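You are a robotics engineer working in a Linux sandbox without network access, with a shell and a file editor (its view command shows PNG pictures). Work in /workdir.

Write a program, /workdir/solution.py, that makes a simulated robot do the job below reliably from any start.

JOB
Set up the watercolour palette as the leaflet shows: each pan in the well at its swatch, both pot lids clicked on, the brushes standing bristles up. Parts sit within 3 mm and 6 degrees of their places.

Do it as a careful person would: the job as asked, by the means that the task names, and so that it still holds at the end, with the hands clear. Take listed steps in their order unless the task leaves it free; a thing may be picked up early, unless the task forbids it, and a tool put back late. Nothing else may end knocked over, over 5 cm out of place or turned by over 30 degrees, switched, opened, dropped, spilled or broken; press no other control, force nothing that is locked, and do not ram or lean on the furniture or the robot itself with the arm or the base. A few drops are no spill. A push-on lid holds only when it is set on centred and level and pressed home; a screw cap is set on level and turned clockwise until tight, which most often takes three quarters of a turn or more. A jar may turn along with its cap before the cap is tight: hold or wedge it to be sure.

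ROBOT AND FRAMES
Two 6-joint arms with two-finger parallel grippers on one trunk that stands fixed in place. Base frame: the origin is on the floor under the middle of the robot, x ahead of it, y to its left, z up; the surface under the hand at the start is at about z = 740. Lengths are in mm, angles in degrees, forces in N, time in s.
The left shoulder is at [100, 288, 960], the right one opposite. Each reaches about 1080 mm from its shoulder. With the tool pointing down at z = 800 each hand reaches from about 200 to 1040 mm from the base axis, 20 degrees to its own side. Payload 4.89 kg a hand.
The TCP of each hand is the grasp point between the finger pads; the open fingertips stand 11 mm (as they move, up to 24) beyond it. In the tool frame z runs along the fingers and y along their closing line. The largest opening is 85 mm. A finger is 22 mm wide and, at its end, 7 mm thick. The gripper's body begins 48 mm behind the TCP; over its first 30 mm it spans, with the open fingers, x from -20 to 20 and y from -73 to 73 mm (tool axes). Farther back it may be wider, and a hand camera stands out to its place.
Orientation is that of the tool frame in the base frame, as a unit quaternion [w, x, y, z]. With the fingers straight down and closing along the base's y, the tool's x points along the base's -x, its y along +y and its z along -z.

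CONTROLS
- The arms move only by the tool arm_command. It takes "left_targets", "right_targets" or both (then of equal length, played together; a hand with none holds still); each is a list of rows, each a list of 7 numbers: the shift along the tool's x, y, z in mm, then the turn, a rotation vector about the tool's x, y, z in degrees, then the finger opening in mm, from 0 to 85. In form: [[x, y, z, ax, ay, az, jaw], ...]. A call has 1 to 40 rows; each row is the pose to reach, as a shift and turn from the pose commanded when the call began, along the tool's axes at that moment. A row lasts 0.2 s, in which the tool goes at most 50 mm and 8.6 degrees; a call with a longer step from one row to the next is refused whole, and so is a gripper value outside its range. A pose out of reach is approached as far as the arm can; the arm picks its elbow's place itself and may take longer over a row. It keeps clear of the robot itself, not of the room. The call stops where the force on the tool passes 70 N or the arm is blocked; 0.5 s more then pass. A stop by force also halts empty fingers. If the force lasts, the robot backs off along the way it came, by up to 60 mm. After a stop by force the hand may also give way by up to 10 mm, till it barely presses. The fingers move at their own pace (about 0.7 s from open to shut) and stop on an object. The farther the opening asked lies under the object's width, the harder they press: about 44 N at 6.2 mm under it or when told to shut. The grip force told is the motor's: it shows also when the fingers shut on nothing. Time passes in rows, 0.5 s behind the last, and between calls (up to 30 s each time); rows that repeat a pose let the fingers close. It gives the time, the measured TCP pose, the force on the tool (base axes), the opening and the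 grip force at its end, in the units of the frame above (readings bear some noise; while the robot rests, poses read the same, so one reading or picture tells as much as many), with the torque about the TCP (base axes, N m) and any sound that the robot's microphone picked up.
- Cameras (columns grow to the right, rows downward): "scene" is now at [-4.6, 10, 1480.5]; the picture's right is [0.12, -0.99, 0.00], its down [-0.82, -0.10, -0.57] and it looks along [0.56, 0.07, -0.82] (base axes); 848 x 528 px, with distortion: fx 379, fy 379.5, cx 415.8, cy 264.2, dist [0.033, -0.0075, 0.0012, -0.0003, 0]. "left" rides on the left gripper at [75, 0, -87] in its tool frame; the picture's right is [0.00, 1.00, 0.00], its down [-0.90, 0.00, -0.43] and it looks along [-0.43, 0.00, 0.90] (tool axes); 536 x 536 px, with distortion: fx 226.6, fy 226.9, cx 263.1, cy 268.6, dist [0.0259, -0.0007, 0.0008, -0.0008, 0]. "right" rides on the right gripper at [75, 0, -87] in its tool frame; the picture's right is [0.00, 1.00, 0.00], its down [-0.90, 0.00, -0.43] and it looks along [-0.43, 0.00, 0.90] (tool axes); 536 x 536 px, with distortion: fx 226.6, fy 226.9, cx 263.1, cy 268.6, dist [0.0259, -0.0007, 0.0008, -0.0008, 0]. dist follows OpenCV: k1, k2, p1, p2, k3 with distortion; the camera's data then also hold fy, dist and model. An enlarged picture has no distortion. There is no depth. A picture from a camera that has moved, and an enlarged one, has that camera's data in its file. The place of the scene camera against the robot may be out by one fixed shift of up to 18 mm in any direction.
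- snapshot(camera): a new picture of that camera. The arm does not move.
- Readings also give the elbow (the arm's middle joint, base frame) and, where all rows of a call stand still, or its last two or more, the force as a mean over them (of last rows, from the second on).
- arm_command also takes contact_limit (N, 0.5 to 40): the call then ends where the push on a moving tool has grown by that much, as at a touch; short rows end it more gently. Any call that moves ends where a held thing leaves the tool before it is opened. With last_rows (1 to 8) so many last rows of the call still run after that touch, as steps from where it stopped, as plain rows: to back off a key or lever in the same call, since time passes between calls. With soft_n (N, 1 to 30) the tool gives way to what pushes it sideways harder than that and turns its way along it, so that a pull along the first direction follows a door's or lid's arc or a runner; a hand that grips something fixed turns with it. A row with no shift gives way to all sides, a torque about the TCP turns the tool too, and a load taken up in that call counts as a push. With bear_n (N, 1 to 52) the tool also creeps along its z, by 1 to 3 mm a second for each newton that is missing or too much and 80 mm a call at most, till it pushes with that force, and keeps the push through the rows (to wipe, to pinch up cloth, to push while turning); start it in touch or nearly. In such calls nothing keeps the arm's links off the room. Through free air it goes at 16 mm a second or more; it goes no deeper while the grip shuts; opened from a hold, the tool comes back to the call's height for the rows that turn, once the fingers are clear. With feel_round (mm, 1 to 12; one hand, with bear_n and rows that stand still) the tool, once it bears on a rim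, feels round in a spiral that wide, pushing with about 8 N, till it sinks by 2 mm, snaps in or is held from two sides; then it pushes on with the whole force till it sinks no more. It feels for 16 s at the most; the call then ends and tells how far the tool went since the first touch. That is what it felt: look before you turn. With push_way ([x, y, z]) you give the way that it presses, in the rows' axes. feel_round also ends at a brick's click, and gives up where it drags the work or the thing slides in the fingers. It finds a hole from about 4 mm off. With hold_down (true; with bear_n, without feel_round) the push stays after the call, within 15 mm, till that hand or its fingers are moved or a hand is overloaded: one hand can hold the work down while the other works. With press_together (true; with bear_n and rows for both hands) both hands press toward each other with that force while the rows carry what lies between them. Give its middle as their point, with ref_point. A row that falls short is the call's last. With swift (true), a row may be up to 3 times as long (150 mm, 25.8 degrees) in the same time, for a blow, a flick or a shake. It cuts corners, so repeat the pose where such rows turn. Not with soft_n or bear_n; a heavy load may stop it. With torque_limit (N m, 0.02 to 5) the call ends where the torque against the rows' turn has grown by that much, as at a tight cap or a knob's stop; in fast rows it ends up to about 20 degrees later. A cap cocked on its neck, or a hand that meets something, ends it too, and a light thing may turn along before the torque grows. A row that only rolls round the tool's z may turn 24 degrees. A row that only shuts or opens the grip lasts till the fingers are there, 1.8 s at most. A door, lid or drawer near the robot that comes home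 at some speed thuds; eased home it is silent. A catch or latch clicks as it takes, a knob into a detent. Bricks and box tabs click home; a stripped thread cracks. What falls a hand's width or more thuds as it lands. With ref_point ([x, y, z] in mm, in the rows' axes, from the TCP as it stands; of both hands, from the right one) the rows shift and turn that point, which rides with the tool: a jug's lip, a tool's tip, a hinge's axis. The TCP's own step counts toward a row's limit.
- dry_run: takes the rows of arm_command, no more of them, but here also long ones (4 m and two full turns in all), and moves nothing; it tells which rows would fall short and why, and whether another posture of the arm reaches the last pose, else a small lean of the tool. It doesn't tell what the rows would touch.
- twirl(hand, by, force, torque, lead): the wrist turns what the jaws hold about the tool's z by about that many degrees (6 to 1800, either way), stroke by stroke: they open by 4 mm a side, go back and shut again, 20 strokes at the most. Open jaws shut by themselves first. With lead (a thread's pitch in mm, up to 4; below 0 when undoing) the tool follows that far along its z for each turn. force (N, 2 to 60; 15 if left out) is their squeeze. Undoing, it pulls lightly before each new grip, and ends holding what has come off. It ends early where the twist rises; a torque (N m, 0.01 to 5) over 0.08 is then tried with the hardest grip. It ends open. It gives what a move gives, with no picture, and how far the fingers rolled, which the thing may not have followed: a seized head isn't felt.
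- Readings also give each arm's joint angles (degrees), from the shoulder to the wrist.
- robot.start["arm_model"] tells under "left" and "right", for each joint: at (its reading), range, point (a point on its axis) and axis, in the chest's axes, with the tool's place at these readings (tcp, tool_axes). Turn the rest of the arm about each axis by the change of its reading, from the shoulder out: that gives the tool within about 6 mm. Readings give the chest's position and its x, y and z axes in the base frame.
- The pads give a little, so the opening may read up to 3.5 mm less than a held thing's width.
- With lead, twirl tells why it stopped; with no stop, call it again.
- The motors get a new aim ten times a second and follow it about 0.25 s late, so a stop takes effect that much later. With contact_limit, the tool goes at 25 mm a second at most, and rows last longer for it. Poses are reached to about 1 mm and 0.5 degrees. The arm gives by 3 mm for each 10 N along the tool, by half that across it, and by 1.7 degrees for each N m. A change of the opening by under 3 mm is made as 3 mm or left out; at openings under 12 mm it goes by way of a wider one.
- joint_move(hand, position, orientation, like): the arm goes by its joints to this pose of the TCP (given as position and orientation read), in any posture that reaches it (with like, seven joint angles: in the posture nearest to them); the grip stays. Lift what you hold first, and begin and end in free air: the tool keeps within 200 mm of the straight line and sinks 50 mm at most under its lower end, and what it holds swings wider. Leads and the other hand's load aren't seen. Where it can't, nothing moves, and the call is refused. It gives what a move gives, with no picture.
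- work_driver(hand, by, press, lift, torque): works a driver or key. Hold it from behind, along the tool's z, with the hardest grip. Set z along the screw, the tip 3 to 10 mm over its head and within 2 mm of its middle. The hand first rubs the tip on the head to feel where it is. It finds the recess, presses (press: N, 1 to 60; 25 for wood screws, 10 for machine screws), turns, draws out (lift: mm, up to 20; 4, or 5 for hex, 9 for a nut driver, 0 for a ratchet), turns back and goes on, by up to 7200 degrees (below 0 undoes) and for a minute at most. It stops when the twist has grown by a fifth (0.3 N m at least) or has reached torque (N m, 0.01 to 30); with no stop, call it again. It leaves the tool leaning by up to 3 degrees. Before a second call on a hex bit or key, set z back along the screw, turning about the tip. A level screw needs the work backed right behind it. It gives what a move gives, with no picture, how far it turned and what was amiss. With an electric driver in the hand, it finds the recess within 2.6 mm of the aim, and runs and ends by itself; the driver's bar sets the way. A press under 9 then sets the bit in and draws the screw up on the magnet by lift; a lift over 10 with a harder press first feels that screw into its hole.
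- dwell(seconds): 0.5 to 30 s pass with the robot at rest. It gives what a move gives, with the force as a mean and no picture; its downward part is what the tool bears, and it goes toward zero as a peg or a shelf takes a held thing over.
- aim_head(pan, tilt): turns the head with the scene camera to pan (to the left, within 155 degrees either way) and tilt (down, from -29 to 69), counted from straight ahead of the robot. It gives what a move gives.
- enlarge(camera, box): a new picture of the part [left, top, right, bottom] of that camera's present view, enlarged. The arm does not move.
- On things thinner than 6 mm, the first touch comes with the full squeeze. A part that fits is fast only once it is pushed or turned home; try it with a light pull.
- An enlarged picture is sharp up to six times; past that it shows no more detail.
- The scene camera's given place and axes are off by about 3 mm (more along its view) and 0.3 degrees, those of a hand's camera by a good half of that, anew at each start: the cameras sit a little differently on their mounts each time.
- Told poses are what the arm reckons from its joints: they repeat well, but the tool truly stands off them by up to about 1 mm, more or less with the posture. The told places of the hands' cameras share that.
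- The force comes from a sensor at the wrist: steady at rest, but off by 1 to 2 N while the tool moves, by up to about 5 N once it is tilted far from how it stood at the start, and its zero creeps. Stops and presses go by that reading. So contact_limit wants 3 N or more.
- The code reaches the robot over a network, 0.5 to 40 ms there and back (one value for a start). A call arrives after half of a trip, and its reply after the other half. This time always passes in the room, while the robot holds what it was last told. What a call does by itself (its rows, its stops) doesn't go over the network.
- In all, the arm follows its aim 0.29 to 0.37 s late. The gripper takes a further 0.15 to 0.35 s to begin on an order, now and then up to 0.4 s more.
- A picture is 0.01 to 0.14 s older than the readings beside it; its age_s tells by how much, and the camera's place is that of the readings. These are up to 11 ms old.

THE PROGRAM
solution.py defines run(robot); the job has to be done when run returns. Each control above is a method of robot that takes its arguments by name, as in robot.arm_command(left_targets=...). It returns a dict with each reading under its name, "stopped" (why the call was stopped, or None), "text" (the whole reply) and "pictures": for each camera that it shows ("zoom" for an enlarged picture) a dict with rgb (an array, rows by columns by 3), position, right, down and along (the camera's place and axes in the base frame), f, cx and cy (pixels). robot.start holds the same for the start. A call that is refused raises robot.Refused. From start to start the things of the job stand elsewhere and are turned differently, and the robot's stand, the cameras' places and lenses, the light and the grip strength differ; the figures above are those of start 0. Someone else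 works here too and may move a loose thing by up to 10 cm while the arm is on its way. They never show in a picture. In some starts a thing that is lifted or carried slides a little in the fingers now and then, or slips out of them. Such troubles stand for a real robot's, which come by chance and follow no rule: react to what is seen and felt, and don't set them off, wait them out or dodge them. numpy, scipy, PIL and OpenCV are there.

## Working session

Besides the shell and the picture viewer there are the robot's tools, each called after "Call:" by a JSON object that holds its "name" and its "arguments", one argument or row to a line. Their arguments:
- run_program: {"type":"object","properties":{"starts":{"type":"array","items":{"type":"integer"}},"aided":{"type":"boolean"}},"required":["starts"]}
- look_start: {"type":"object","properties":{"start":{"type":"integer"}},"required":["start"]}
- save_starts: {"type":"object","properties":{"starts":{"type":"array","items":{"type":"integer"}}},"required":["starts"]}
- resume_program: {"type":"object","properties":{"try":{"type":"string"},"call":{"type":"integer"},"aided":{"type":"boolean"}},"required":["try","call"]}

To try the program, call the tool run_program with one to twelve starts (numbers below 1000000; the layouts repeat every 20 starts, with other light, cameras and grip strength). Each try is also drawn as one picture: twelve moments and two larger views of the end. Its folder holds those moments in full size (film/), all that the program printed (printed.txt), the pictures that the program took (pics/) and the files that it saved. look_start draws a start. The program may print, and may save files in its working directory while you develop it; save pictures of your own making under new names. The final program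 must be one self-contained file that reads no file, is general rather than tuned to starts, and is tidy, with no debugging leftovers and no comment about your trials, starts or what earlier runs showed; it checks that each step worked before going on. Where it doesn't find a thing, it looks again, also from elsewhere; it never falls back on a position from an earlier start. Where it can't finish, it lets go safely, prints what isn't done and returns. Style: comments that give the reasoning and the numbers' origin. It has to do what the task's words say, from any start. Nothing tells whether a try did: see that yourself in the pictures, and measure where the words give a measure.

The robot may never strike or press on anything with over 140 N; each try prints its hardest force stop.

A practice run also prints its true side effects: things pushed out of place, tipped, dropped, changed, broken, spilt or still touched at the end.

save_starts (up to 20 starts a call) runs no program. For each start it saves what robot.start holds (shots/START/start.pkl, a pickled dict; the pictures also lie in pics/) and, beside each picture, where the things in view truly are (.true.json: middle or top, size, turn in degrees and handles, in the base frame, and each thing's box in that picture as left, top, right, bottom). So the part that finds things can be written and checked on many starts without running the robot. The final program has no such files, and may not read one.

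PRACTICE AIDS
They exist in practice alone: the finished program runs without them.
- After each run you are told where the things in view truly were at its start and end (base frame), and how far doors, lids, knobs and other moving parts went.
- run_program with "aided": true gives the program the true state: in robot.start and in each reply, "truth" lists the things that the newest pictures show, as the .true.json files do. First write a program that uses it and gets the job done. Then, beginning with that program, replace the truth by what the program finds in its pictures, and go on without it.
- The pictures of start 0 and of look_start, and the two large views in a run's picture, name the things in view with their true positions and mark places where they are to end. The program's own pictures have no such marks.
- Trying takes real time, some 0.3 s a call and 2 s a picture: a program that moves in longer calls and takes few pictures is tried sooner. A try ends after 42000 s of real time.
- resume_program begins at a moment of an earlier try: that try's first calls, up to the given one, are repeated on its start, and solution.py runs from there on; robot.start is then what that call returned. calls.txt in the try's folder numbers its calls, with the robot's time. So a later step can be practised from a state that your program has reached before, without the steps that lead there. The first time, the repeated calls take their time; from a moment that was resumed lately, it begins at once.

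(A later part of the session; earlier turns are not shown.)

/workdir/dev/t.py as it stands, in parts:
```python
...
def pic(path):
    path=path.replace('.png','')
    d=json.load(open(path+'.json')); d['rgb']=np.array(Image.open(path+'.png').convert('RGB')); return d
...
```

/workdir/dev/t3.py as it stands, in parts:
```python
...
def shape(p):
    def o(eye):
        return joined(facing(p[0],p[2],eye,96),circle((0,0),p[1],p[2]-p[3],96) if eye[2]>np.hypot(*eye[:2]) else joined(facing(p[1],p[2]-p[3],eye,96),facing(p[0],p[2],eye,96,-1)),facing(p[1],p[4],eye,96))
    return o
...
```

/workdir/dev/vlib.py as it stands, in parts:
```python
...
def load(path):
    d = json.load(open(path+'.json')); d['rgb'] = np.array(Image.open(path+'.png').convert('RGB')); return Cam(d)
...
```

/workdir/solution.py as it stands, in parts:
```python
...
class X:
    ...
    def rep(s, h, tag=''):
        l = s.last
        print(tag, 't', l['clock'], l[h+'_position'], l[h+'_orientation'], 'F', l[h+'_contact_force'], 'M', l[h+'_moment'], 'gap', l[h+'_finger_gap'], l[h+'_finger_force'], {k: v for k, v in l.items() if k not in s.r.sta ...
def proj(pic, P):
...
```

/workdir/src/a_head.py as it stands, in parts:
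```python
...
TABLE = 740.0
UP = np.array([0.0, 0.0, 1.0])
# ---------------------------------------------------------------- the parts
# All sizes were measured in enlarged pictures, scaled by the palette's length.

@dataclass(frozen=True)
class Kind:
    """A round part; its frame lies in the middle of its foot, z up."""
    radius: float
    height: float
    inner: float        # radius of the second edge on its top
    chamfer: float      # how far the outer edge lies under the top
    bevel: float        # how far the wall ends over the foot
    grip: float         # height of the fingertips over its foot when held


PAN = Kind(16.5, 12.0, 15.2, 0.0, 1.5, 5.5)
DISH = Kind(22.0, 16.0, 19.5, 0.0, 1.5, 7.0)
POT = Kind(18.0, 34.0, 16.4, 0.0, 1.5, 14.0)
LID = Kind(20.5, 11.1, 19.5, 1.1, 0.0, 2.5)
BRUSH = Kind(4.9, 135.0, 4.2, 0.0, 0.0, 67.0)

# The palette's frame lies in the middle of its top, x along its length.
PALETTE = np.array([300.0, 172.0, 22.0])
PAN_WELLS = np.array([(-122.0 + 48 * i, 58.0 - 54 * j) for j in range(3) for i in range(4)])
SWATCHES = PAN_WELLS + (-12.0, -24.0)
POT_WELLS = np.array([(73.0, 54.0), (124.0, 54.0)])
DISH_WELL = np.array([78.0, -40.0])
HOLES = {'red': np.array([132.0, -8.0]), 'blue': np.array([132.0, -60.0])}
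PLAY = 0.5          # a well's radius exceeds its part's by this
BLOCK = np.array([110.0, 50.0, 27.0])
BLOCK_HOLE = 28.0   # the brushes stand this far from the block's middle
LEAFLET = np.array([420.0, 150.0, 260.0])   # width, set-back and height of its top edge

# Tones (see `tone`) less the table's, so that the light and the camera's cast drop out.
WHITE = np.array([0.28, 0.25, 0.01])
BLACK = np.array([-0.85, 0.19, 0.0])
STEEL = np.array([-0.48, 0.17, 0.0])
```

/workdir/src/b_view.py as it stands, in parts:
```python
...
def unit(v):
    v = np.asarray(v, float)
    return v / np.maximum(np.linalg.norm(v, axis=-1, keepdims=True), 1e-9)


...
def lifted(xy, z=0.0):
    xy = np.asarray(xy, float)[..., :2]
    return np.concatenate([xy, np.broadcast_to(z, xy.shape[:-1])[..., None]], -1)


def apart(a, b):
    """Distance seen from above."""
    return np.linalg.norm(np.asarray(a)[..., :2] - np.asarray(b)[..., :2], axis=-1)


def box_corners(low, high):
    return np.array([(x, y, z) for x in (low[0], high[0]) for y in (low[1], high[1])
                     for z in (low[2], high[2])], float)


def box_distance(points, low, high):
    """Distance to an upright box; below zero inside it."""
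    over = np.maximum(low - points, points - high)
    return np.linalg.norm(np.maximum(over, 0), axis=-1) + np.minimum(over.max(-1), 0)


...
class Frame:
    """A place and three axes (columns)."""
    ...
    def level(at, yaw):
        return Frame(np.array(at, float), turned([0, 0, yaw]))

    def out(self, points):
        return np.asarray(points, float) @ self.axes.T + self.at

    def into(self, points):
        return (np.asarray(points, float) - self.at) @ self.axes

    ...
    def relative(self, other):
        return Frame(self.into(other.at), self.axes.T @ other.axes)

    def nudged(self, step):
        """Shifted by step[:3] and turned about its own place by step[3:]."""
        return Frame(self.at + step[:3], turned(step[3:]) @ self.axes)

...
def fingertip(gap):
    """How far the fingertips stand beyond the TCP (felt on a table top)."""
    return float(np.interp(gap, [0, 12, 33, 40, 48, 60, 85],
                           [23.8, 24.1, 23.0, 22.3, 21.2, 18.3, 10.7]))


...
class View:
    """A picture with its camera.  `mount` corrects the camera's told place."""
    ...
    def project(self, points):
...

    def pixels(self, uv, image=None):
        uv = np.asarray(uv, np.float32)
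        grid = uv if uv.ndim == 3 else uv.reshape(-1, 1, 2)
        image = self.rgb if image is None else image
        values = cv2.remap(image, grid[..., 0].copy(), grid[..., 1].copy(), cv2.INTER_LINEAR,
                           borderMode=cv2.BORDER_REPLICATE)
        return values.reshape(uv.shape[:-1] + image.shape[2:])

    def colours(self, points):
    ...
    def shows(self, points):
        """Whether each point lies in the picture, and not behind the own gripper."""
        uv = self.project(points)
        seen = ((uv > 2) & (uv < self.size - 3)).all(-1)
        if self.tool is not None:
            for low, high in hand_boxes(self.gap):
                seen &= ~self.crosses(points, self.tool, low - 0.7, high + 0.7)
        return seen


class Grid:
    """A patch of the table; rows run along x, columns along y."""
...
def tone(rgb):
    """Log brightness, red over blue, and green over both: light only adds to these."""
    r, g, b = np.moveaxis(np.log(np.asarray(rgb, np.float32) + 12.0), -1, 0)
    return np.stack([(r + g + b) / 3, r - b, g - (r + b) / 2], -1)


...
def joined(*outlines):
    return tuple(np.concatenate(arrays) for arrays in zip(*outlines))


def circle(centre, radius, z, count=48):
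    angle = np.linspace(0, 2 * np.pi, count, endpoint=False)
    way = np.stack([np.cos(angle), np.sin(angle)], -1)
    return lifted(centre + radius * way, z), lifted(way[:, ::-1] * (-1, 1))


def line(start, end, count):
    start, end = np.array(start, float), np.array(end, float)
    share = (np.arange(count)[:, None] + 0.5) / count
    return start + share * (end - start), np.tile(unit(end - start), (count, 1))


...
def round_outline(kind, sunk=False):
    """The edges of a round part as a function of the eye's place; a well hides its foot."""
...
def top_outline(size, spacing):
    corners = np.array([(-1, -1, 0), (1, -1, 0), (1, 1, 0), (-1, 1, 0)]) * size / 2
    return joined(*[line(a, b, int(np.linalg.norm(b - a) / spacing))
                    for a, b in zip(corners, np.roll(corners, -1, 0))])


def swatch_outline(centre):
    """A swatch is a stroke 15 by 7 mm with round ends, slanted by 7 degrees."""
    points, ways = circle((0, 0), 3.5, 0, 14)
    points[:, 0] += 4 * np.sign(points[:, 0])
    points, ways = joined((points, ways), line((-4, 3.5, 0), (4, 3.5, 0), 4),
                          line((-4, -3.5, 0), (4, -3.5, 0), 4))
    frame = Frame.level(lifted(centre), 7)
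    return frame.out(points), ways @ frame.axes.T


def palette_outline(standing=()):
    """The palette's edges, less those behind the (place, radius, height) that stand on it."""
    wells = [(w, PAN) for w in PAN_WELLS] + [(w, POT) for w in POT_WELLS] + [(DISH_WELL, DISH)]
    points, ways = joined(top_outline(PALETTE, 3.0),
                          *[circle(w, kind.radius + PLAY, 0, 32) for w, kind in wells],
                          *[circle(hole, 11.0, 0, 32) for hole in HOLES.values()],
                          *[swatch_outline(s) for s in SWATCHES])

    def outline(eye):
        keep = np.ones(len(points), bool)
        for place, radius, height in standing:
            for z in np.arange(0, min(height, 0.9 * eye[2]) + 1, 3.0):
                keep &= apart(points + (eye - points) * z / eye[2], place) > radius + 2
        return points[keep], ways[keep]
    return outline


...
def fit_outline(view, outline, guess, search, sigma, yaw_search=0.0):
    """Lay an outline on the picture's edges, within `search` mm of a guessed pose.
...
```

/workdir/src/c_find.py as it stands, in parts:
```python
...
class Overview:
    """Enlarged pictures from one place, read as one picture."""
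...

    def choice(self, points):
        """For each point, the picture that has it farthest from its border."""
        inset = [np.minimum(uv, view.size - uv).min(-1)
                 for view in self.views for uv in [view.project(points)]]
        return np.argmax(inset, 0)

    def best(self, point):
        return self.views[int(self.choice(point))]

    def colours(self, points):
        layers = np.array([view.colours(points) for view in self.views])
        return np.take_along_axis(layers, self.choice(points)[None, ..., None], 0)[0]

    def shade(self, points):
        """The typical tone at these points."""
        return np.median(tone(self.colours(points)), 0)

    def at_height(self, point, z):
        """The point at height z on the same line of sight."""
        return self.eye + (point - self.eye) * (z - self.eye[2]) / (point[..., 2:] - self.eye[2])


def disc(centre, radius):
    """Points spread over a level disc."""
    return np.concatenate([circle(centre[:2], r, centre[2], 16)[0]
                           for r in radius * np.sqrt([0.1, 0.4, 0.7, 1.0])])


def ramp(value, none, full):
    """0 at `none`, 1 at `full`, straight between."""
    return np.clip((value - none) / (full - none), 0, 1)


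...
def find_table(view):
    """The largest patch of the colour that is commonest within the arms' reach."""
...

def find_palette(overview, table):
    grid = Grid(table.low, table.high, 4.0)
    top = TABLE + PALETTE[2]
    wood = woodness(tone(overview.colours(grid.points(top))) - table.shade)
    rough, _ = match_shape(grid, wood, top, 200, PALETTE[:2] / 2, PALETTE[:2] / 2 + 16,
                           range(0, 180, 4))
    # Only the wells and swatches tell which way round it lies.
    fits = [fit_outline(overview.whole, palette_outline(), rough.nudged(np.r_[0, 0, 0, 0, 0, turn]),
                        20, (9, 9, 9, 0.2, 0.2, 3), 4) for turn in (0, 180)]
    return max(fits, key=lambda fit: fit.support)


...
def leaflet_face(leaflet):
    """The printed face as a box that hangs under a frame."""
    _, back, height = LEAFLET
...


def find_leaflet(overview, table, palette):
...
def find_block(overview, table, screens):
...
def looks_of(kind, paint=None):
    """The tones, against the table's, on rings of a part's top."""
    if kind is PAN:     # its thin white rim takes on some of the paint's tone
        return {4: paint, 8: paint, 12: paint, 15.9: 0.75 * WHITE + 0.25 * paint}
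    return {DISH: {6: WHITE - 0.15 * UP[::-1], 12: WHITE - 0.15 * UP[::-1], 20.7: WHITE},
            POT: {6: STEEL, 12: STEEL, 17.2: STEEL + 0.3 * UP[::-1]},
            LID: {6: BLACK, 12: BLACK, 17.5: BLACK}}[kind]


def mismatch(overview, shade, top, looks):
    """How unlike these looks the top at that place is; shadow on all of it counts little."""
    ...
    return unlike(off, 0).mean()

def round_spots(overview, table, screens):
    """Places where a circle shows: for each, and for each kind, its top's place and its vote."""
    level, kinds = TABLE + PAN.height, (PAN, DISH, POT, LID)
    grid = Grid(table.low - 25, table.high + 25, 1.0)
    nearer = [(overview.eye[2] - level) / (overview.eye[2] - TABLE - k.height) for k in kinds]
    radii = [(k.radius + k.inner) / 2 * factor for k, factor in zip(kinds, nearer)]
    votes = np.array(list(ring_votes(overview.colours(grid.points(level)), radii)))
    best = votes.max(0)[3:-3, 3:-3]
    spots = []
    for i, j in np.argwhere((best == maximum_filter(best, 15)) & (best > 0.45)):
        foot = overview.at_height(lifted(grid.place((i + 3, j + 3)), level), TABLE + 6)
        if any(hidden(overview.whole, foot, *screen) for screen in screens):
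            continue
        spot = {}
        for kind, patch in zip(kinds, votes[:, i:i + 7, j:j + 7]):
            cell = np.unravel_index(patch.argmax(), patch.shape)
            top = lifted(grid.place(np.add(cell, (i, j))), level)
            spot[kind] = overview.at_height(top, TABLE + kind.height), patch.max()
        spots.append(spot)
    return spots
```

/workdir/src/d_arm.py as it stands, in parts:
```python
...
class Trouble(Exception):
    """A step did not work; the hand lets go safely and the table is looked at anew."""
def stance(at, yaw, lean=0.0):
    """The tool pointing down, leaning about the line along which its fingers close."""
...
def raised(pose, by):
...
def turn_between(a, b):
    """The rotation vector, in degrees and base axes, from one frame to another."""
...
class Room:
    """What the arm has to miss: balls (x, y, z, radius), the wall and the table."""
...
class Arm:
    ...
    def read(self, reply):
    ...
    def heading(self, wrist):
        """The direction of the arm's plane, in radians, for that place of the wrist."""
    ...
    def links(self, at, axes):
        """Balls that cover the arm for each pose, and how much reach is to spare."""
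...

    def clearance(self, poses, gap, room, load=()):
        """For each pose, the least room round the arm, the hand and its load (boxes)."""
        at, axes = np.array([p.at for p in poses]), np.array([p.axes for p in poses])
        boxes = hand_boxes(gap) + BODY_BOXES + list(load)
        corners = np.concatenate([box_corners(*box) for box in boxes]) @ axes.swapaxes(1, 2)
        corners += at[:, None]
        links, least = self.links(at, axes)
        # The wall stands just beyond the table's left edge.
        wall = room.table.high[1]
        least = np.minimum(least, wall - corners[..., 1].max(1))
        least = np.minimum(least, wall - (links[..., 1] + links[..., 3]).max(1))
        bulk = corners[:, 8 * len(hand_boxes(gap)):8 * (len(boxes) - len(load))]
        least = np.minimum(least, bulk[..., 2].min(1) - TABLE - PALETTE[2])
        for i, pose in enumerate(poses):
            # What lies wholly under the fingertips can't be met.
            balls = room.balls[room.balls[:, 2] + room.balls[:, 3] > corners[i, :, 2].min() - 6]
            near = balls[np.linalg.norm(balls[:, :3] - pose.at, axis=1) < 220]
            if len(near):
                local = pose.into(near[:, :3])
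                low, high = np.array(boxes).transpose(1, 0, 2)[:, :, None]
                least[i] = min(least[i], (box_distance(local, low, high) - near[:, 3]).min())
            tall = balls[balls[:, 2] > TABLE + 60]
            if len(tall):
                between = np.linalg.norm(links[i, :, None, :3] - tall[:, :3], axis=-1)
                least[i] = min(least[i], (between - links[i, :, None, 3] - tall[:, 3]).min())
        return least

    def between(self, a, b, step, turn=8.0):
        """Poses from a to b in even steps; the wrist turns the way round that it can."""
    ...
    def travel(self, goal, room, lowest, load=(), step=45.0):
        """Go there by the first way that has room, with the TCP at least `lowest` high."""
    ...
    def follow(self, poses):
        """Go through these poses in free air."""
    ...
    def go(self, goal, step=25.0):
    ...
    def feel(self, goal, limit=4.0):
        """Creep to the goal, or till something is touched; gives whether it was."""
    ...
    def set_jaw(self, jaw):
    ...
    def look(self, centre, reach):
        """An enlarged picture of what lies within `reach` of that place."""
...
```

```bash
cd /workdir && python - <<'E'
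p='/workdir/src/a_head.py'
s=open(p).read()
i=s.index("# The palette's frame lies")
s=s[:i]+'''
@dataclass(frozen=True)
class Seat:
    """Where a part's foot belongs, in the palette's frame."""
    name: str
    kind: Kind
    place: tuple


# The palette's frame lies in the middle of its top, x along its length.
PALETTE = np.array([300.0, 172.0, 22.0])
PAINTS = 'white silver gold copper bronze red pink purple blue teal green black'.split()
PANS = [Seat(paint + ' pan', PAN, (-122.0 + 48 * (i % 4), 58.0 - 54 * (i // 4), -6.0))
        for i, paint in enumerate(PAINTS)]
DISHES = [Seat('dish', DISH, (78.0, -40.0, -6.0))]
POTS = [Seat('inner pot', POT, (73.0, 54.0, -6.0)), Seat('outer pot', POT, (124.0, 54.0, -6.0))]
LIDS = [Seat('inner lid', LID, (73.0, 54.0, 19.0)), Seat('outer lid', LID, (124.0, 54.0, 19.0))]
BRUSHES = [Seat('red brush', BRUSH, (132.0, -8.0, -18.0)),
           Seat('blue brush', BRUSH, (132.0, -60.0, -18.0))]
SEATS = PANS + DISHES + POTS + LIDS + BRUSHES      # in the leaflet's order
SWATCH = np.array([-12.0, -24.0])   # from a pan's well to its swatch
PLAY = 0.5          # a well's radius exceeds its part's by this
BLOCK = np.array([110.0, 50.0, 27.0])
BLOCK_HOLE = 28.0   # the brushes stand this far from the block's middle
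LEAFLET = np.array([420.0, 150.0, 260.0])   # width, set-back and height of its top edge

# Tones (see `tone`) less the table's, so that the light and the camera's cast drop out.
WHITE = np.array([0.28, 0.25, 0.01])
BLACK = np.array([-0.85, 0.19, 0.0])
STEEL = np.array([-0.48, 0.17, 0.0])
BRIGHTER = np.array([1.0, 0.0, 0.0])
'''
open(p,'w').write(s)

p='/workdir/src/b_view.py'
s=open(p).read()
s=s.replace('''def swatch_outline(centre):''','''def swatch_frame(seat):
    return Frame.level(lifted(seat.place[:2] + SWATCH), 7)


def swatch_outline(seat):''')
s=s.replace("    frame = Frame.level(lifted(centre), 7)\n","    frame = swatch_frame(seat)\n")
s=s.replace('''    wells = [(w, PAN) for w in PAN_WELLS] + [(w, POT) for w in POT_WELLS] + [(DISH_WELL, DISH)]
    points, ways = joined(top_outline(PALETTE, 3.0),
                          *[circle(w, kind.radius + PLAY, 0, 32) for w, kind in wells],
                          *[circle(hole, 11.0, 0, 32) for hole in HOLES.values()],
                          *[swatch_outline(s) for s in SWATCHES])
''','''    points, ways = joined(top_outline(PALETTE, 3.0),
                          *[circle(s.place[:2], s.kind.radius + PLAY, 0, 32) for s in PANS + DISHES + POTS],
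                          *[circle(s.place[:2], 11.0, 0, 32) for s in BRUSHES],
                          *[swatch_outline(s) for s in PANS])
''')
s=s.replace("return lifted(centre + radius * way, z)","return lifted(np.add(centre, radius * way), z)")
open(p,'w').write(s)

p='/workdir/src/c_find.py'
s=open(p).read()
s=s.replace("0.15 * UP[::-1]","0.15 * BRIGHTER").replace("0.3 * UP[::-1]","0.3 * BRIGHTER")
s=s.replace("maximum_filter(best, 15)","maximum_filter(best, 25)")
s=s.replace('''    def choice(self, points):
        """For each point, the picture that has it farthest from its border."""
        inset = [np.minimum(uv, view.size - uv).min(-1)
                 for view in self.views for uv in [view.project(points)]]
        return np.argmax(inset, 0)

    def best(self, point):
        return self.views[int(self.choice(point))]

    def colours(self, points):
        layers = np.array([view.colours(points) for view in self.views])
        return np.take_along_axis(layers, self.choice(points)[None, ..., None], 0)[0]
''','''    def best(self, point):
        return max(self.views, key=lambda view: view.inset(view.project(point)))

    def colours(self, points):
        """Each from the picture that has the point farthest from its border."""
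        places = [view.project(points) for view in self.views]
        choice = np.argmax([view.inset(uv) for view, uv in zip(self.views, places)], 0)
        return np.choose(choice[..., None], [view.pixels(uv) for view, uv in zip(self.views, places)])
''')
i=s.index("def disc("); j=s.index("def ramp(")
s=s[:i]+s[j:]
s=s.replace('''def find_palette(overview, table):''','''def find_palette(overview, table, standing):''').replace("palette_outline(), rough.nudged","palette_outline(standing), rough.nudged")
s+='''

@dataclass(eq=False)
class Part:
    kind: Kind
    poses: list         # where its foot may be, the likeliest first
    seat: Seat = None

    @property
    def at(self):
        return self.poses[0].at


def resting_poses(overview, palette, kind, top):
    """One picture gives only the line of sight: where on it could the part rest?"""
    def foot(z):
        return overview.at_height(top, z + kind.height) - kind.height * UP

    def outside(point):
        return box_distance(palette.into(point)[:2], -PALETTE[:2] / 2, PALETTE[:2] / 2)

    places = [palette.out(seat.place) for seat in SEATS if seat.kind.radius >= kind.radius]
    feet = [foot(place[2]) for place in places if apart(foot(place[2]), place) < 5]
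    if outside(foot(TABLE)) > kind.radius - 6:
        feet.append(foot(TABLE))
    if outside(foot(palette.at[2])) < 0:
        feet.append(foot(palette.at[2]))
    feet.append(foot(TABLE + PALETTE[2] / 2))   # leaning on something
    return [Frame(place) for place in feet]


def find_round_parts(overview, table, palette, screens, done):
    """The round parts that don't show in a finished seat, each with the seat it is for."""
    def looks(seat):
        stroke = swatch_frame(seat).out(line((-4, 0, 0), (4, 0, 0), 9)[0])
        return looks_of(seat.kind, overview.shade(palette.out(stroke)) - table.shade)

    def top(seat):
        return palette.out(seat.place) + seat.kind.height * UP

    filled = [seat for seat in PANS + DISHES + POTS + LIDS
              if seat in done and mismatch(overview, table.shade, top(seat), looks(seat)) < 0.3]
    filled += [pot for pot, lid in zip(POTS, LIDS) if lid in filled]
    wanted = [seat for seat in PANS + DISHES + POTS + LIDS if seat not in filled]
    spots = [spot for spot in round_spots(overview, table, screens)
             if all(apart(overview.at_height(spot[PAN][0], top(seat)[2]), top(seat)) > 12
                    for seat in filled)]
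    # A part costs 0.1 to 0.4 here, wells and chance edges 0.6 and more.
    limit = 0.55
    cost = np.full((len(wanted), len(spots) + len(wanted)), limit)
    for i, seat in enumerate(wanted):
        wanted_looks = looks(seat)
        for j, spot in enumerate(spots):
            place, vote = spot[seat.kind]
            cost[i, j] = mismatch(overview, table.shade, place, wanted_looks) + 1 - vote
    log('filled', [round(float(mismatch(overview, table.shade, top(seat), looks(seat))), 2) for seat in done if seat.kind is not BRUSH], 'cost', cost[linear_sum_assignment(cost)])  #DEV
    return [Part(wanted[i].kind, resting_poses(overview, palette, wanted[i].kind,
                                               spots[j][wanted[i].kind][0]), wanted[i])
            for i, j in zip(*linear_sum_assignment(cost)) if j < len(spots)]


def find_brushes(overview, table, palette, block, done):
    """The brushes that stand in a hole, told apart by the colours of the palette's rings."""
    feet = [palette.out(seat.place) for seat in BRUSHES]
    if block:
        feet += [lifted(block.out((x, 0, 0)), TABLE + 3) for x in (-BLOCK_HOLE, BLOCK_HOLE)]
    cost = np.zeros((len(BRUSHES), len(feet)))
    for i, seat in enumerate(BRUSHES):
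        ring = tone(overview.colours(palette.out(circle(seat.place[:2], 8.7, 0)[0])))
        paint = np.median(ring, 0)
        for j, foot in enumerate(feet):
            # The handle's foot may be hidden behind the other brush, and it may lean a little.
            across = unit(np.cross(UP, foot - overview.eye))
            handle = foot + np.arange(32, 84, 2)[:, None, None] * UP + np.arange(-3, 4)[:, None] * across
            off = np.linalg.norm((tone(overview.colours(handle)) - paint)[..., 1:], axis=-1)
            cost[i, j] = np.minimum(off.min(1), 1).mean()
    log('brush cost', cost.ravel())  #DEV
    return [Part(BRUSH, [Frame(feet[j])], BRUSHES[i]) for i, j in zip(*linear_sum_assignment(cost))
            if cost[i, j] < 0.75 and not (i == j and BRUSHES[i] in done)]
'''
open(p,'w').write(s)

p='/workdir/src/b_view.py'
s=open(p).read()
s=s.replace('''    def pixels(self, uv, image=None):
        uv = np.asarray(uv, np.float32)
        grid = uv if uv.ndim == 3 else uv.reshape(-1, 1, 2)
        image = self.rgb if image is None else image
        values = cv2.remap(image, grid[..., 0].copy(), grid[..., 1].copy(), cv2.INTER_LINEAR,
                           borderMode=cv2.BORDER_REPLICATE)
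        return values.reshape(uv.shape[:-1] + image.shape[2:])
''','''    def inset(self, uv):
        """How many pixels these lie inside the picture."""
        return np.minimum(uv, self.size - 1 - uv).min(-1)

    def pixels(self, uv):
        grid = np.asarray(uv if uv.ndim == 3 else uv.reshape(-1, 1, 2), np.float32)
        values = cv2.remap(self.rgb, grid, None, cv2.INTER_LINEAR, borderMode=cv2.BORDER_REPLICATE)
        return values.reshape(uv.shape[:-1] + (3,))
''')
s=s.replace('''        uv = self.project(points)
        seen = ((uv > 2) & (uv < self.size - 3)).all(-1)
''','''        seen = self.inset(self.project(points)) > 2
''')
open(p,'w').write(s)
E
cat > src/e_job.py <<'E'


# ------------------------------------------------------------------ the job

def balls(points, radius):
    points = np.reshape(points, (-1, 3))
    return np.c_[points, np.full(len(points), radius)]


def part_balls(kind, foot):
    if kind is BRUSH:   # with a margin, as it may lean in its hole
        return balls(foot + np.arange(20, kind.height, 6)[:, None] * UP, kind.radius + 4)
    return balls([circle(foot[:2], kind.radius - 3, foot[2] + z, 20)[0]
                  for z in np.arange(kind.height - 3, 2, -9)], 3)


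def edge_balls(frame, size):
    return balls(frame.out(top_outline(size - 8, 6.0)[0]) - 4 * UP, 4)


def gripping(kind, foot, yaw, lean):
    """The tool's pose for holding a part that stands there."""
    pose = stance(foot, yaw, lean)
    # A leaning pad (22 mm wide) reaches lowest with one corner, so take the part near that.
    aside = -7 * np.clip(lean / 15, -1, 1)
    height = kind.grip + (11 - abs(aside)) * np.sin(np.radians(abs(lean)))
    return Frame(foot + height * UP - pose.axes @ (aside, 0, fingertip(2 * kind.radius)), pose.axes)


def bringing(tool, held, foot):
    """The tool's pose, turned as little as can be, that stands the held part upright there."""
    upright = Rotation.align_vectors(UP, tool.axes @ held.axes[:, 2])[0].as_matrix()
    axes = upright @ tool.axes
    return Frame(foot - axes @ held.at, axes)


def load_of(kind, held):
    """A box in the tool's frame round the held part."""
    points = held.out(np.r_[circle((0, 0), kind.radius, 0)[0], circle((0, 0), kind.radius, kind.height)[0]])
    return [(points.min(0), points.max(0))]


class Job:
    # The open fingers stand this far off each side of a part when taking it, and when letting go.
    TAKE, LEAVE = 5.0, 3.0

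    def __init__(self, robot):
        self.robot = robot
        self.arms = [Arm(robot, side) for side in ('left', 'right')]
        self.head = Frame(np.zeros(3))      # corrects the scene camera's told place
        self.table = self.palette = self.leaflet = self.block = None
        self.parts = []
        self.done = {}                      # seat: its part's pose in the palette's frame

    # ---- looking over the table

    def overview(self, camera, mount, low, high):
        """Pictures of that stretch of the table: one of all, and four that overlap."""
        def picture(box):
            zoom = self.robot.enlarge(camera=camera, box=np.array(box, int).tolist())
            return View(zoom['pictures']['zoom'], mount)

        whole = View(self.robot.snapshot(camera=camera)['pictures'][camera], mount)
        uv = whole.project(box_corners(lifted(low - 20, TABLE), lifted(high + 20, TABLE + 40)))
        first, last = np.clip([uv.min(0), uv.max(0)], 0, whole.size)
        size = 0.55 * (last - first)
        corners = product(*zip(first, last - size))
        return Overview(picture(np.r_[first, last]), [picture(np.r_[c, c + size]) for c in corners])

    def standing(self):
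        return [(pose.at, seat.kind.radius, pose.at[2] + seat.kind.height) for seat, pose in self.done.items()]

    def survey(self):
        """With both arms at rest, find everything on the table."""
        if self.table is None:
            self.table = find_table(View(self.robot.snapshot(camera='scene')['pictures']['scene'], self.head))
        overview = self.overview('scene', self.head, self.table.low, self.table.high)
        palette = find_palette(overview, self.table, self.standing())
        if palette.support < 0.6:
            raise Trouble('the palette was not found')
        # Its size tells how far off it is, and so most of the camera's error along its view.
        self.seen_palette = overview.whole.frame.relative(palette.pose), overview.whole.told
        self.palette = Frame.level(lifted(palette.pose.at, TABLE + PALETTE[2]), palette.pose.yaw)
        leaflet = find_leaflet(overview, self.table, self.palette)
        self.leaflet = leaflet.pose
        face = leaflet_face(self.leaflet)
        block = find_block(overview, self.table, [(self.palette, PALETTE), face])
        self.block = block.pose if block.support > 0.25 else None
        log('survey palette', palette.pose.at, round(palette.pose.yaw, 2), round(palette.support, 2), 'leaflet', leaflet.pose.at, round(leaflet.support, 2), 'block', block.pose.at, round(block.support, 2))  #DEV
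        self.parts = (find_round_parts(overview, self.table, self.palette, [face], self.done)
                      + find_brushes(overview, self.table, self.palette, self.block, self.done))

    def room(self, arm, without=None, palette=True):
        """All that this arm has to miss, but for one part."""
        found = [part_balls(part.kind, part.at) for part in self.parts if part is not without]
        found += [part_balls(seat.kind, self.palette.out(pose.at)) for seat, pose in self.done.items()]
        found += [edge_balls(self.palette, PALETTE)] if palette else []
        found += [edge_balls(self.block, BLOCK)] if self.block else []
        face, size = leaflet_face(self.leaflet)
        found.append(balls(face.out(Grid(-size / 2, size / 2 + 1, 20).points(0)), 18))
        # The next desk isn't looked at, so it counts as full, up to 200 mm high.
        fence = Grid((self.table.low[0], TABLE), (self.table.high[0], TABLE + 200), 40).xy
        found.append(balls(np.insert(fence, 1, self.table.low[1] - 70, axis=-1), 35))
        for other in self.arms:
            if other is not arm:
                found.append(other.links(other.pose.at[None], other.pose.axes[None])[0][0])
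                found.append(balls(other.pose.out([(0, -40, -20), (0, 40, -20), (60, 0, -100)]), 55))
        return Room(np.concatenate(found), self.table)

    def palette_in(self, view, search=6.0, held=()):
        """The palette's pose as this picture from a hand shows it."""
        fit = fit_outline(view, palette_outline(self.standing() + list(held)), self.palette,
                          search, (9, 9, 3, 0.5, 0.5, 2), search / 10)
        log('  palette', fit.pose.at, np.round([fit.pose.yaw, fit.pose.tilt, fit.support, fit.count], 2))  #DEV
        if fit.support < 0.55 or fit.count < 60:
            raise Trouble('the palette is not where it was')
        return fit.pose

    def calibrate(self, arm):
        """Find how the hand's camera truly sits: seen from three sides, the palette must agree."""
        toward = unit(lifted(arm.base - self.palette.at))
        place = self.palette.at + toward * max(40, apart(arm.base, self.palette.at) - 760)
        sightings = []
        for yaw in (-60, 0, 60):
            arm.travel(stance(lifted(place, self.cruise), yaw), self.room(arm), self.cruise)
            view = arm.look(self.palette.at, 200)
            sightings.append((view.told, view.frame.relative(self.palette_in(view, 25))))

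        def frames(x):
            return Frame(np.zeros(3)).nudged(x[:6]), self.palette.nudged(np.r_[x[6:8], 0, 0, 0, x[8]])

        def misfit(x):
            # Each is scaled by what may be expected: of a fit, and of the camera's told place.
            mount, palette = frames(x)
            seen = [told.carry(mount).carry(pose) for told, pose in sightings]
            return np.r_[np.ravel([np.r_[(pose.at - palette.at) / 0.3, turn_between(pose, palette) / 0.08]
                                   for pose in seen]), x[:3] / 2, x[3:6] / 0.3]

        solved = least_squares(misfit, np.zeros(9))
        log('calibrated', arm.side, solved.x, round(np.abs(solved.fun).max(), 2))  #DEV
        if np.abs(solved.fun).max() > 5:
            raise Trouble('the views of the palette disagree')
        arm.mount, self.palette = frames(solved.x)

    @property
    def cruise(self):
        """The height at which the empty fingers pass over the brushes, wherever those stand."""
        return TABLE + BRUSH.height + 55

    def align_head(self):
        """Shift the scene camera so that it sees the palette where a hand has measured it."""
        seen, told = self.seen_palette
        shift = self.palette.at - told.carry(self.head).carry(seen).at
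        self.head = Frame(self.head.at + shift @ told.axes)
        self.table = None
        log('head shift', shift)  #DEV

    def rest(self, arm):
        arm.travel(arm.rest, self.room(arm), self.cruise)

    # ---- moving one part

    def plan(self, part, goal, tried):
        """The arm, its lean and its yaws at both ends that leave most room."""
        kind, best, cheapest = part.kind, None, np.inf
        for arm in self.arms:
            rooms = self.room(arm, part, part.at[2] < TABLE + 8), self.room(arm, part, False)
            for lean in (0, -9, 9, -17, 17, -25, 25, -33, 33):
                cost = 0.05 * abs(lean) + 0.001 * apart(arm.base, (part.at + goal) / 2)
                if cost > cheapest:
                    continue
                ends = []
                for foot, room, play in zip((part.at, goal), rooms, (self.TAKE, self.LEAVE)):
                    ahead = np.degrees(arm.heading(foot))
                    yaws = ahead + np.arange(-150, 151, 12)
                    poses = [gripping(kind, foot, yaw, lean) for yaw in yaws]
                    free = np.minimum(arm.clearance(poses, 2 * (kind.radius + play), room),
                                      arm.spare([raised(pose, 70) for pose in poses]))
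                    price = np.where(free > 0, 4 * np.exp(-free.clip(0) / 4), np.inf)
                    # After a failure, another side may go better.
                    price += sum(np.abs(yaws - yaw) < 30 for yaw in tried) + 0.002 * np.abs(yaws - ahead)
                    ends.append((yaws, price, free))
                (take, price_a, _), (leave, price_b, _) = ends
                total = cost + price_a[:, None] + price_b + 0.002 * np.abs(take[:, None] - leave)
                i, j = np.unravel_index(total.argmin(), total.shape)
                if total[i, j] < cheapest:
                    best, cheapest = (arm, lean, take[i], leave[j]), total[i, j]
                    frees = ends[0][2][i], ends[1][2][j]  #DEV
        if best is None:
            raise Trouble('no hand has room for it')
        log('plan', best[0].side, np.round(best[1:]), 'free', np.round(frees, 1), 'from', part.at, 'to', goal)  #DEV
        return best

    def locate(self, arm, part):
        """The part's pose, from close by."""
        kind = part.kind
        view = arm.look(part.at + kind.height / 2 * UP, kind.radius + 32)
        fits = [fit_outline(view, round_outline(kind, guess.at[2] > TABLE + 12 and guess.at[2] < self.palette.at[2] - 1),
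                            guess, 12, (9, 9, 2, 2, 2, 0.1)) for guess in part.poses]
        fit = max(fits, key=lambda fit: fit.support)
        log('  located', fit.pose.at, 'off', fit.pose.at - part.at, np.round([fit.pose.tilt, fit.support, fit.count], 2))  #DEV
        if fit.support < 0.45:
            raise Trouble('it is no longer where it was seen')
        return fit.pose

    def take(self, arm, part, yaw, lean):
        """Grip the part; gives its pose in the tool's frame."""
        kind, room = part.kind, self.room(arm, part)
        arm.jaw = 2 * (kind.radius + self.TAKE)
        above = kind.height - kind.grip + 35
        arm.travel(raised(gripping(kind, part.at, yaw, lean), above), room, self.cruise)
        pose = self.locate(arm, part)
        grip = gripping(kind, pose.at, yaw, lean)
        arm.go(raised(grip, above - 25))
        touched = arm.feel(grip)
        log('  down', arm.pose.at - grip.at, touched)  #DEV
        if touched and arm.pose.at[2] > grip.at[2] + 2:
            raise Trouble('something is in the way of the fingers')
        arm.set_jaw(2 * kind.radius - 7)
        log('  gripped', arm.gap, arm.reply[arm.side + '_finger_force'], arm.reply[arm.side + '_contact_force'])  #DEV
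        if not -4 < arm.gap - 2 * kind.radius < 1.5:
            raise Trouble('the fingers did not close on it')
        held = arm.pose.relative(pose)
        held.at[1] = 0      # the fingers have centred it
        return held

    def carry(self, arm, part, held, goal, yaw, lean):
        """Carry it low, so that it can't fall far, to just over its goal."""
        above = max(goal[2] + 22, self.palette.at[2] + 20)
        end = bringing(stance(goal, yaw, lean), held, lifted(goal, above))
        lowest = end.at[2] - (above - self.palette.at[2] - 20)
        arm.travel(end, self.room(arm, part), lowest, load_of(part.kind, held), step=30.0)

    def in_hand(self, arm, kind, held):
        """The held part's pose in the tool's frame, and the palette's, from one picture."""
        guess = arm.pose.carry(held)
        view = arm.look(guess.at, 85)
        fit = fit_outline(view, round_outline(kind), guess, 7, (5, 5, 4, 5, 5, 0.1))
        log('  held', arm.pose.relative(fit.pose).at, 'moved', fit.pose.at - guess.at, np.round([fit.pose.tilt, fit.support, fit.count], 2))  #DEV
        if fit.support < 0.45:
            raise Trouble('it does not show in the fingers')
        cover = [(self.palette.into(fit.pose.at), kind.radius, self.palette.into(fit.pose.at)[2] + kind.height)]
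        self.palette = self.palette_in(view, held=cover)
        return arm.pose.relative(fit.pose)

    def centre(self, arm, kind, held, place):
        """Bring the held part's foot, upright, to that place of the palette's frame."""
        for _ in range(4):
            held = self.in_hand(arm, kind, held)
            goal, now = self.palette.out(place), arm.pose.carry(held)
            if apart(now.at, goal) < 0.35 and abs(now.at[2] - goal[2]) < 1.5 and now.tilt < 1.2:
                break
            goal_pose = bringing(arm.pose, held, goal)
            arm.go(goal_pose)
            for _ in range(2):      # the arm stops up to 0.7 mm short
                if apart(arm.pose.out(held.at), goal) > 0.2:
                    arm.go(goal_pose)
        log('  centred', now.at - goal)  #DEV
        return held

    def insert(self, arm, seat, held):
        """Lower the held part into its well till it is felt to stand."""
        for _ in range(4):
            held = self.centre(arm, seat.kind, held, lifted(seat.place, 4))
            start = arm.pose
            touched = arm.feel(raised(start, seat.place[2] - 4 - 4))
            foot = self.palette.into(arm.pose.out(held.at))
            log('  lowered', foot - lifted(seat.place), touched, arm.reply[arm.side + '_contact_force'])  #DEV
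            if foot[2] < -2.5:
                return
            arm.go(start)
        raise Trouble('it does not go into its well')

    def let_go(self, arm, kind):
        arm.set_jaw(arm.gap + 2 * self.LEAVE + 1)
        arm.go(raised(arm.pose, kind.height - kind.grip + 30), 12)

    def check(self, arm, seat):
        """Measure the part against the palette; count it as done if it sits right."""
        guess = self.palette.carry(Frame(np.array(seat.place)))
        view = arm.look(guess.at + seat.kind.height / 2 * UP, 85)
        self.palette = self.palette_in(view, held=[(seat.place, seat.kind.radius, seat.place[2] + seat.kind.height)])
        guess = self.palette.carry(Frame(np.array(seat.place)))
        fit = fit_outline(view, round_outline(seat.kind, seat.kind is not LID), guess, 4, (5, 5, 4, 5, 5, 0.1))
        pose = self.palette.relative(fit.pose)
        log('  check', pose.at - lifted(seat.place), np.round([pose.tilt, fit.support, fit.count], 2))  #DEV
        if fit.support < 0.45 or apart(pose.at, seat.place) > 1.5 or pose.tilt > 4:
            raise Trouble('it does not sit right')
        self.done[seat] = pose

    def place(self, part, tried):
        seat = part.seat
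        goal = self.palette.out(seat.place)
        arm, lean, take, leave = self.plan(part, goal, tried)
        tried.append(take)
        if arm.mount is None:
            self.calibrate(arm)
        held = self.take(arm, part, take, lean)
        self.carry(arm, part, held, goal, leave, lean)
        self.insert(arm, seat, held)
        self.parts.remove(part)
        self.let_go(arm, seat.kind)
        self.check(arm, seat)
        self.rest(arm)

    def run(self):
        for arm in self.arms:
            arm.follow(arm.between(arm.pose, arm.rest, 45))
        self.survey()
        self.calibrate(self.arms[0])
        self.align_head()
        self.table = self.table or find_table(View(self.robot.snapshot(camera='scene')['pictures']['scene'], self.head)) if False else self.old
E
python - <<'E'
p='/workdir/src/e_job.py'
s=open(p).read()
i=s.index("        self.align_head()\n")
s=s[:i]+'''        self.rest(self.arms[0])
        self.align_head()
        for seat in DEV_SEATS:
            self.survey()
            log('==', seat.name, self.arms[0].reply['clock'])  #DEV
            self.place(next(part for part in self.parts if part.seat is seat), [])


def run(robot):
    Job(robot).run()
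'''
open(p,'w').write(s)
p='/workdir/src/d_arm.py'
s=open(p).read()
s=s.replace('''    def clearance(self, poses''','''    def spare(self, poses):
        return self.links(np.array([p.at for p in poses]), np.array([p.axes for p in poses]))[1]

    def clearance(self, poses''')
open(p,'w').write(s)
E
cat > dev/devhead.py <<'E'


import time as _time
np.set_printoptions(precision=2, suppress=True, linewidth=200, legacy='1.25')
_T0 = _time.time()
def log(*a):
    with open('log.txt', 'a') as f:
        print(*a, file=f)
E
cat > dev/build.sh <<'E'
#!/bin/bash
# dev build: keeps the #DEV lines and adds the log function; "final" strips them
cd /workdir
if [ "$1" = final ]; then cat src/*.py | grep -v '#DEV' > solution.py
else cat src/*.py dev/devhead.py $1 > solution.py; fi
python -m py_compile solution.py
E
chmod +x dev/build.sh
echo "DEV_SEATS = PANS[:3] + DISHES + POTS" > dev/x1.py
sed -i "s#^_src=.*#_src=''.join(open(f).read() for f in sorted(glob.glob('/workdir/src/*.py')))+'\\\\nlog=print\\\\n'#" dev/t.py
dev/build.sh dev/x1.py
cat > dev/s5.py <<'E'
exec(open('/workdir/dev/t.py').read())
class Fake:
    def __init__(s,k):
        s.d=f'runs/007_start{k}/pics/'; s.start=pickle.load(open(f'shots/{k%20}/start.pkl','rb')); s.n=0
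    def snapshot(s,camera): s.n=3; return {'pictures':{'scene':pic(s.d+'003_scene')}}
    def enlarge(s,camera,box): s.n+=1; return {'pictures':{'zoom':pic(s.d+f'{s.n:03d}_zoom')}}
for k in map(int,sys.argv[1:]):
    j=Job(Fake(k))
    for a in j.arms: a.pose=a.rest
    t0=time.time(); j.survey(); print('survey time',time.time()-t0)
    for seat in SEATS:
        part=next(p for p in j.parts if p.seat is seat); t0=time.time()
        print(seat.name,end=' ')
        try: j.plan(part,j.palette.out(seat.place),[])
        except Trouble as e: print('!!!',e)
        j.parts.remove(part); j.done[seat]=Frame(np.array(seat.place))
E
python dev/s5.py 31 36
```

```text
survey palette [762.02 167.76 760.66] 95.01 0.99 leaflet [906.57 235.72 740.  ] 0.94 block [ 583.74 -115.27  767.  ] 0.77
filled [] cost [0.21 0.2  0.17 0.16 0.17 0.2  0.1  0.13 0.24 0.31 0.23 0.26 0.11 0.12 0.22 0.13 0.41]
brush cost [0.74 0.95 1.   0.24 0.87 0.75 0.18 1.  ]
survey time 3.610562801361084
white pan plan left [ -9.  33. -14.] free [20.9 71.9] from [671. 443. 740.] to [714.88  41.17 756.  ]
silver pan plan left [  0. -45. -70.] free [43.1 19.8] from [557. 151. 740.] to [710.69  88.98 756.  ]
gold pan plan left [  0. -15. -67.] free [40.4 18.5] from [526. 407. 740.] to [706.51 136.8  756.  ]
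copper pan plan left [  0. -36. -63.] free [13.7 17.1] from [781. 366. 740.] to [702.32 184.62 756.  ]
bronze pan plan left [  0. -13. -12.] free [24.9 24.2] from [627. 215. 740.] to [768.68  45.88 756.  ]
red pan plan left [-17.  58.  51.] free [22.9 13.4] from [758. 475. 740.] to [764.49  93.7  756.  ]
pink pan plan left [ 0. 25. 55.] free [82.5  9.6] from [525. 242. 740.] to [760.3  141.51 756.  ]
purple pan plan left [ 0. 24. 58.] free [18.5 10.4] from [837. 372. 740.] to [756.11 189.33 756.  ]
blue pan plan left [  0. -14. -11.] free [62.5 24.8] from [598.  79. 740.] to [822.47  50.59 756.  ]
teal pan plan left [  0. -36. -44.] free [68.6  9. ] from [596. 346. 740.] to [818.28  98.41 756.  ]
green pan plan left [-9. 61. 56.] free [18.  13.6] from [595. 465. 740.] to [814.09 146.22 756.  ]
black pan plan left [  0. -43. -49.] free [19.6 10.3] from [737. 419. 740.] to [809.91 194.04 756.  ]
dish plan left [  0. -53. -57.] free [22.8 17.8] from [792.72 -31.74 740.  ] to [795.06 248.96 756.  ]
inner pot plan left [  0. -58. -58.] free [23.8 17.2] from [723.98 -88.78 740.  ] to [701.85 235.77 756.  ]
outer pot plan right [-17.  78.  70.] free [19.1 18.2] from [ 909.3  -103.33  740.  ] to [697.4  286.58 756.  ]
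inner lid plan left [ -9. -36. -34.] free [26.3  5.5] from [ 789.95 -147.2   740.  ] to [701.85 235.77 781.  ]
outer lid plan left [  0. -63. -42.] free [20.2  5.6] from [ 683.82 -153.21  740.  ] to [697.4  286.58 781.  ]
red brush plan left [  0. -30. -29.] free [ 27.  118.1] from [ 558.62 -102.9   743.  ] to [758.47 299.96 744.  ]
blue brush plan left [ 0. -5. -5.] free [93.3 22.4] from [ 608.86 -127.65  743.  ] to [810.27 304.49 744.  ]
survey palette [533.6  119.79 760.09] -95.54 1.0 leaflet [706.8 111.9 740. ] 0.9 block [ 386.73 -137.38  767.  ] 0.93
filled [] cost [0.17 0.16 0.17 0.16 0.21 0.2  0.12 0.14 0.14 0.23 0.18 0.17 0.09 0.13 0.15 0.1  0.15]
brush cost [0.69 0.59 0.93 0.21 1.   0.99 0.25 0.99]
survey time 3.3554632663726807
white pan plan left [0. 2. 1.] free [34.4 64. ] from [497. 345. 740.] to [603.11 235.62 756.  ]
silver pan plan left [  0. -27. -76.] free [28.2 18. ] from [400. 143. 740.] to [598.48 187.84 756.  ]
gold pan plan left [ 0. 31. 63.] free [30.1 17.4] from [332. 398. 740.] to [593.84 140.07 756.  ]
copper pan plan left [  0. -87. -85.] free [28.3 21.4] from [564. 311. 740.] to [589.21  92.29 756.  ]
bronze pan plan left [  0.  -9. -11.] free [25.1 28.6] from [396. -19. 740.] to [549.36 240.83 756.  ]
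red pan plan left [  9. -58. -65.] free [21.3  9.9] from [424. 412. 740.] to [544.73 193.05 756.  ]
pink pan plan left [  0. -37. -58.] free [67.7 10.7] from [340. 185. 740.] to [540.1  145.28 756.  ]
purple pan plan left [ 0. 15. 45.] free [24.8 10. ] from [562. 365. 740.] to [535.46  97.5  756.  ]
blue pan plan left [  0. -31. -11.] free [82.5 28.7] from [308.  62. 740.] to [495.61 246.04 756.  ]
teal pan plan left [ 0.  8. 43.] free [54.3  8.9] from [392. 295. 740.] to [490.98 198.27 756.  ]
green pan plan left [-33.  82.  49.] free [17.  10.6] from [407. 533. 740.] to [486.35 150.49 756.  ]
black pan plan left [ 17. -75.  44.] free [16.8 14.5] from [656. 439. 740.] to [481.71 102.72 756.  ]
dish plan left [  0. -42. -46.] free [68.4 16.4] from [292.34 285.54 740.  ] to [486.26  46.01 756.  ]
inner pot plan right [ 0. 61. 60.] free [25.4 21.6] from [607.81 -85.64 740.  ] to [580.31  41.91 756.  ]
outer pot plan right [ 0. 64. 69.] free [37.3 20.9] from [524.41 -88.55 740.  ] to [575.38  -8.85 756.  ]
inner lid plan right [ 0. 30. 36.] free [30.   5.5] from [ 681.85 -149.21  740.  ] to [580.31  41.91 781.  ]
outer lid plan right [ 0. 17. 45.] free [26.8  5.7] from [ 595.75 -176.25  740.  ] to [575.38  -8.85 781.  ]
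red brush plan left [  0. -43. -37.] free [ 25.3 101.2] from [ 362.02 -124.22  743.  ] to [512.9  -10.83 744.  ]
blue brush plan right [ 0. 14. 14.] free [97.3 20. ] from [ 411.45 -150.53  743.  ] to [461.14  -5.81 744.  ]
```

Call:
{"name": "run_program", "arguments": {
  "starts": [0]
}}

```text
start 0: the program crashed; ended at 58 s after 58 calls; force stops 0; side effects: none; picture: runs/008_start0/film.png
truly, at the start (base frame, mm): wooden palette middle [594.0, 126.0, 751.0], turned -85.0 degrees; deep white pan middle [379.0, 334.0, 746.0], turned 24.0 degrees; deep silver pan middle [440.0, 198.0, 746.0], turned -91.0 degrees; deep gold pan middle [442.0, 349.0, 746.0], turned -179.0 degrees; deep copper pan middle [641.0, 349.0, 746.0], turned -64.0 degrees; deep bronze pan middle [455.0, 118.0, 746.0], turned -148.0 degrees; deep red pan middle [405.0, 473.0, 746.0], turned 173.0 degrees; deep pink pan middle [444.0, 292.0, 746.0], turned -66.0 degrees; deep purple pan middle [563.0, 369.0, 746.0], turned 27.0 degrees; deep blue pan middle [371.0, 114.0, 746.0], turned -92.0 degrees; deep teal pan middle [495.0, 354.0, 746.0], turned -78.0 degrees; deep green pan middle [437.0, 415.0, 746.0], turned 167.0 degrees; deep black pan middle [561.0, 461.0, 746.0], turned -6.0 degrees; steel water pot middle [667.0, -95.0, 757.0], turned -68.0 degrees; steel water pot middle [447.0, -9.0, 757.0], turned -67.0 degrees; mixing dish middle [371.0, 235.0, 748.0], turned 149.0 degrees
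truly, at the end (base frame, mm): wooden palette middle [594.0, 126.0, 751.0], turned -85.0 degrees; deep white pan middle [640.0, 253.0, 763.0], turned 24.0 degrees; deep silver pan middle [394.0, 187.0, 746.0], turned -92.0 degrees; deep gold pan middle [442.0, 349.0, 746.0], turned -179.0 degrees; deep copper pan middle [641.0, 349.0, 746.0], turned -64.0 degrees; deep bronze pan middle [455.0, 118.0, 746.0], turned -148.0 degrees; deep red pan middle [405.0, 473.0, 746.0], turned 173.0 degrees; deep pink pan middle [444.0, 292.0, 746.0], turned -66.0 degrees; deep purple pan middle [563.0, 369.0, 746.0], turned 27.0 degrees; deep blue pan middle [371.0, 114.0, 746.0], turned -92.0 degrees; deep teal pan middle [495.0, 354.0, 746.0], turned -78.0 degrees; deep green pan middle [437.0, 415.0, 746.0], turned 167.0 degrees; deep black pan middle [561.0, 461.0, 746.0], turned -6.0 degrees; steel water pot middle [667.0, -95.0, 757.0], turned -68.0 degrees; steel water pot middle [447.0, -9.0, 757.0], turned -67.0 degrees; mixing dish middle [371.0, 235.0, 748.0], turned 149.0 degrees
Traceback (most recent call last):
  File "solution.py", line 1229, in run
    Job(robot).run()
    ~~~~~~~~~~~~~~^^
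  File "solution.py", line 1225, in run
    self.place(next(part for part in self.parts if part.seat is seat), [])
    ~~~~~~~~~~^^^^^^^^^^^^^^^^^^^^^^^^^^^^^^^^^^^^^^^^^^^^^^^^^^^^^^^^^^^^
  File "solution.py", line 1207, in place
    held = self.take(arm, part, take, lean)
  File "solution.py", line 1121, in take
    pose = self.locate(arm, part)
  File "solution.py", line 1112, in locate
    raise Trouble('it is no longer where it was seen')
<run_path>.Trouble: it is no longer where it was seen
```

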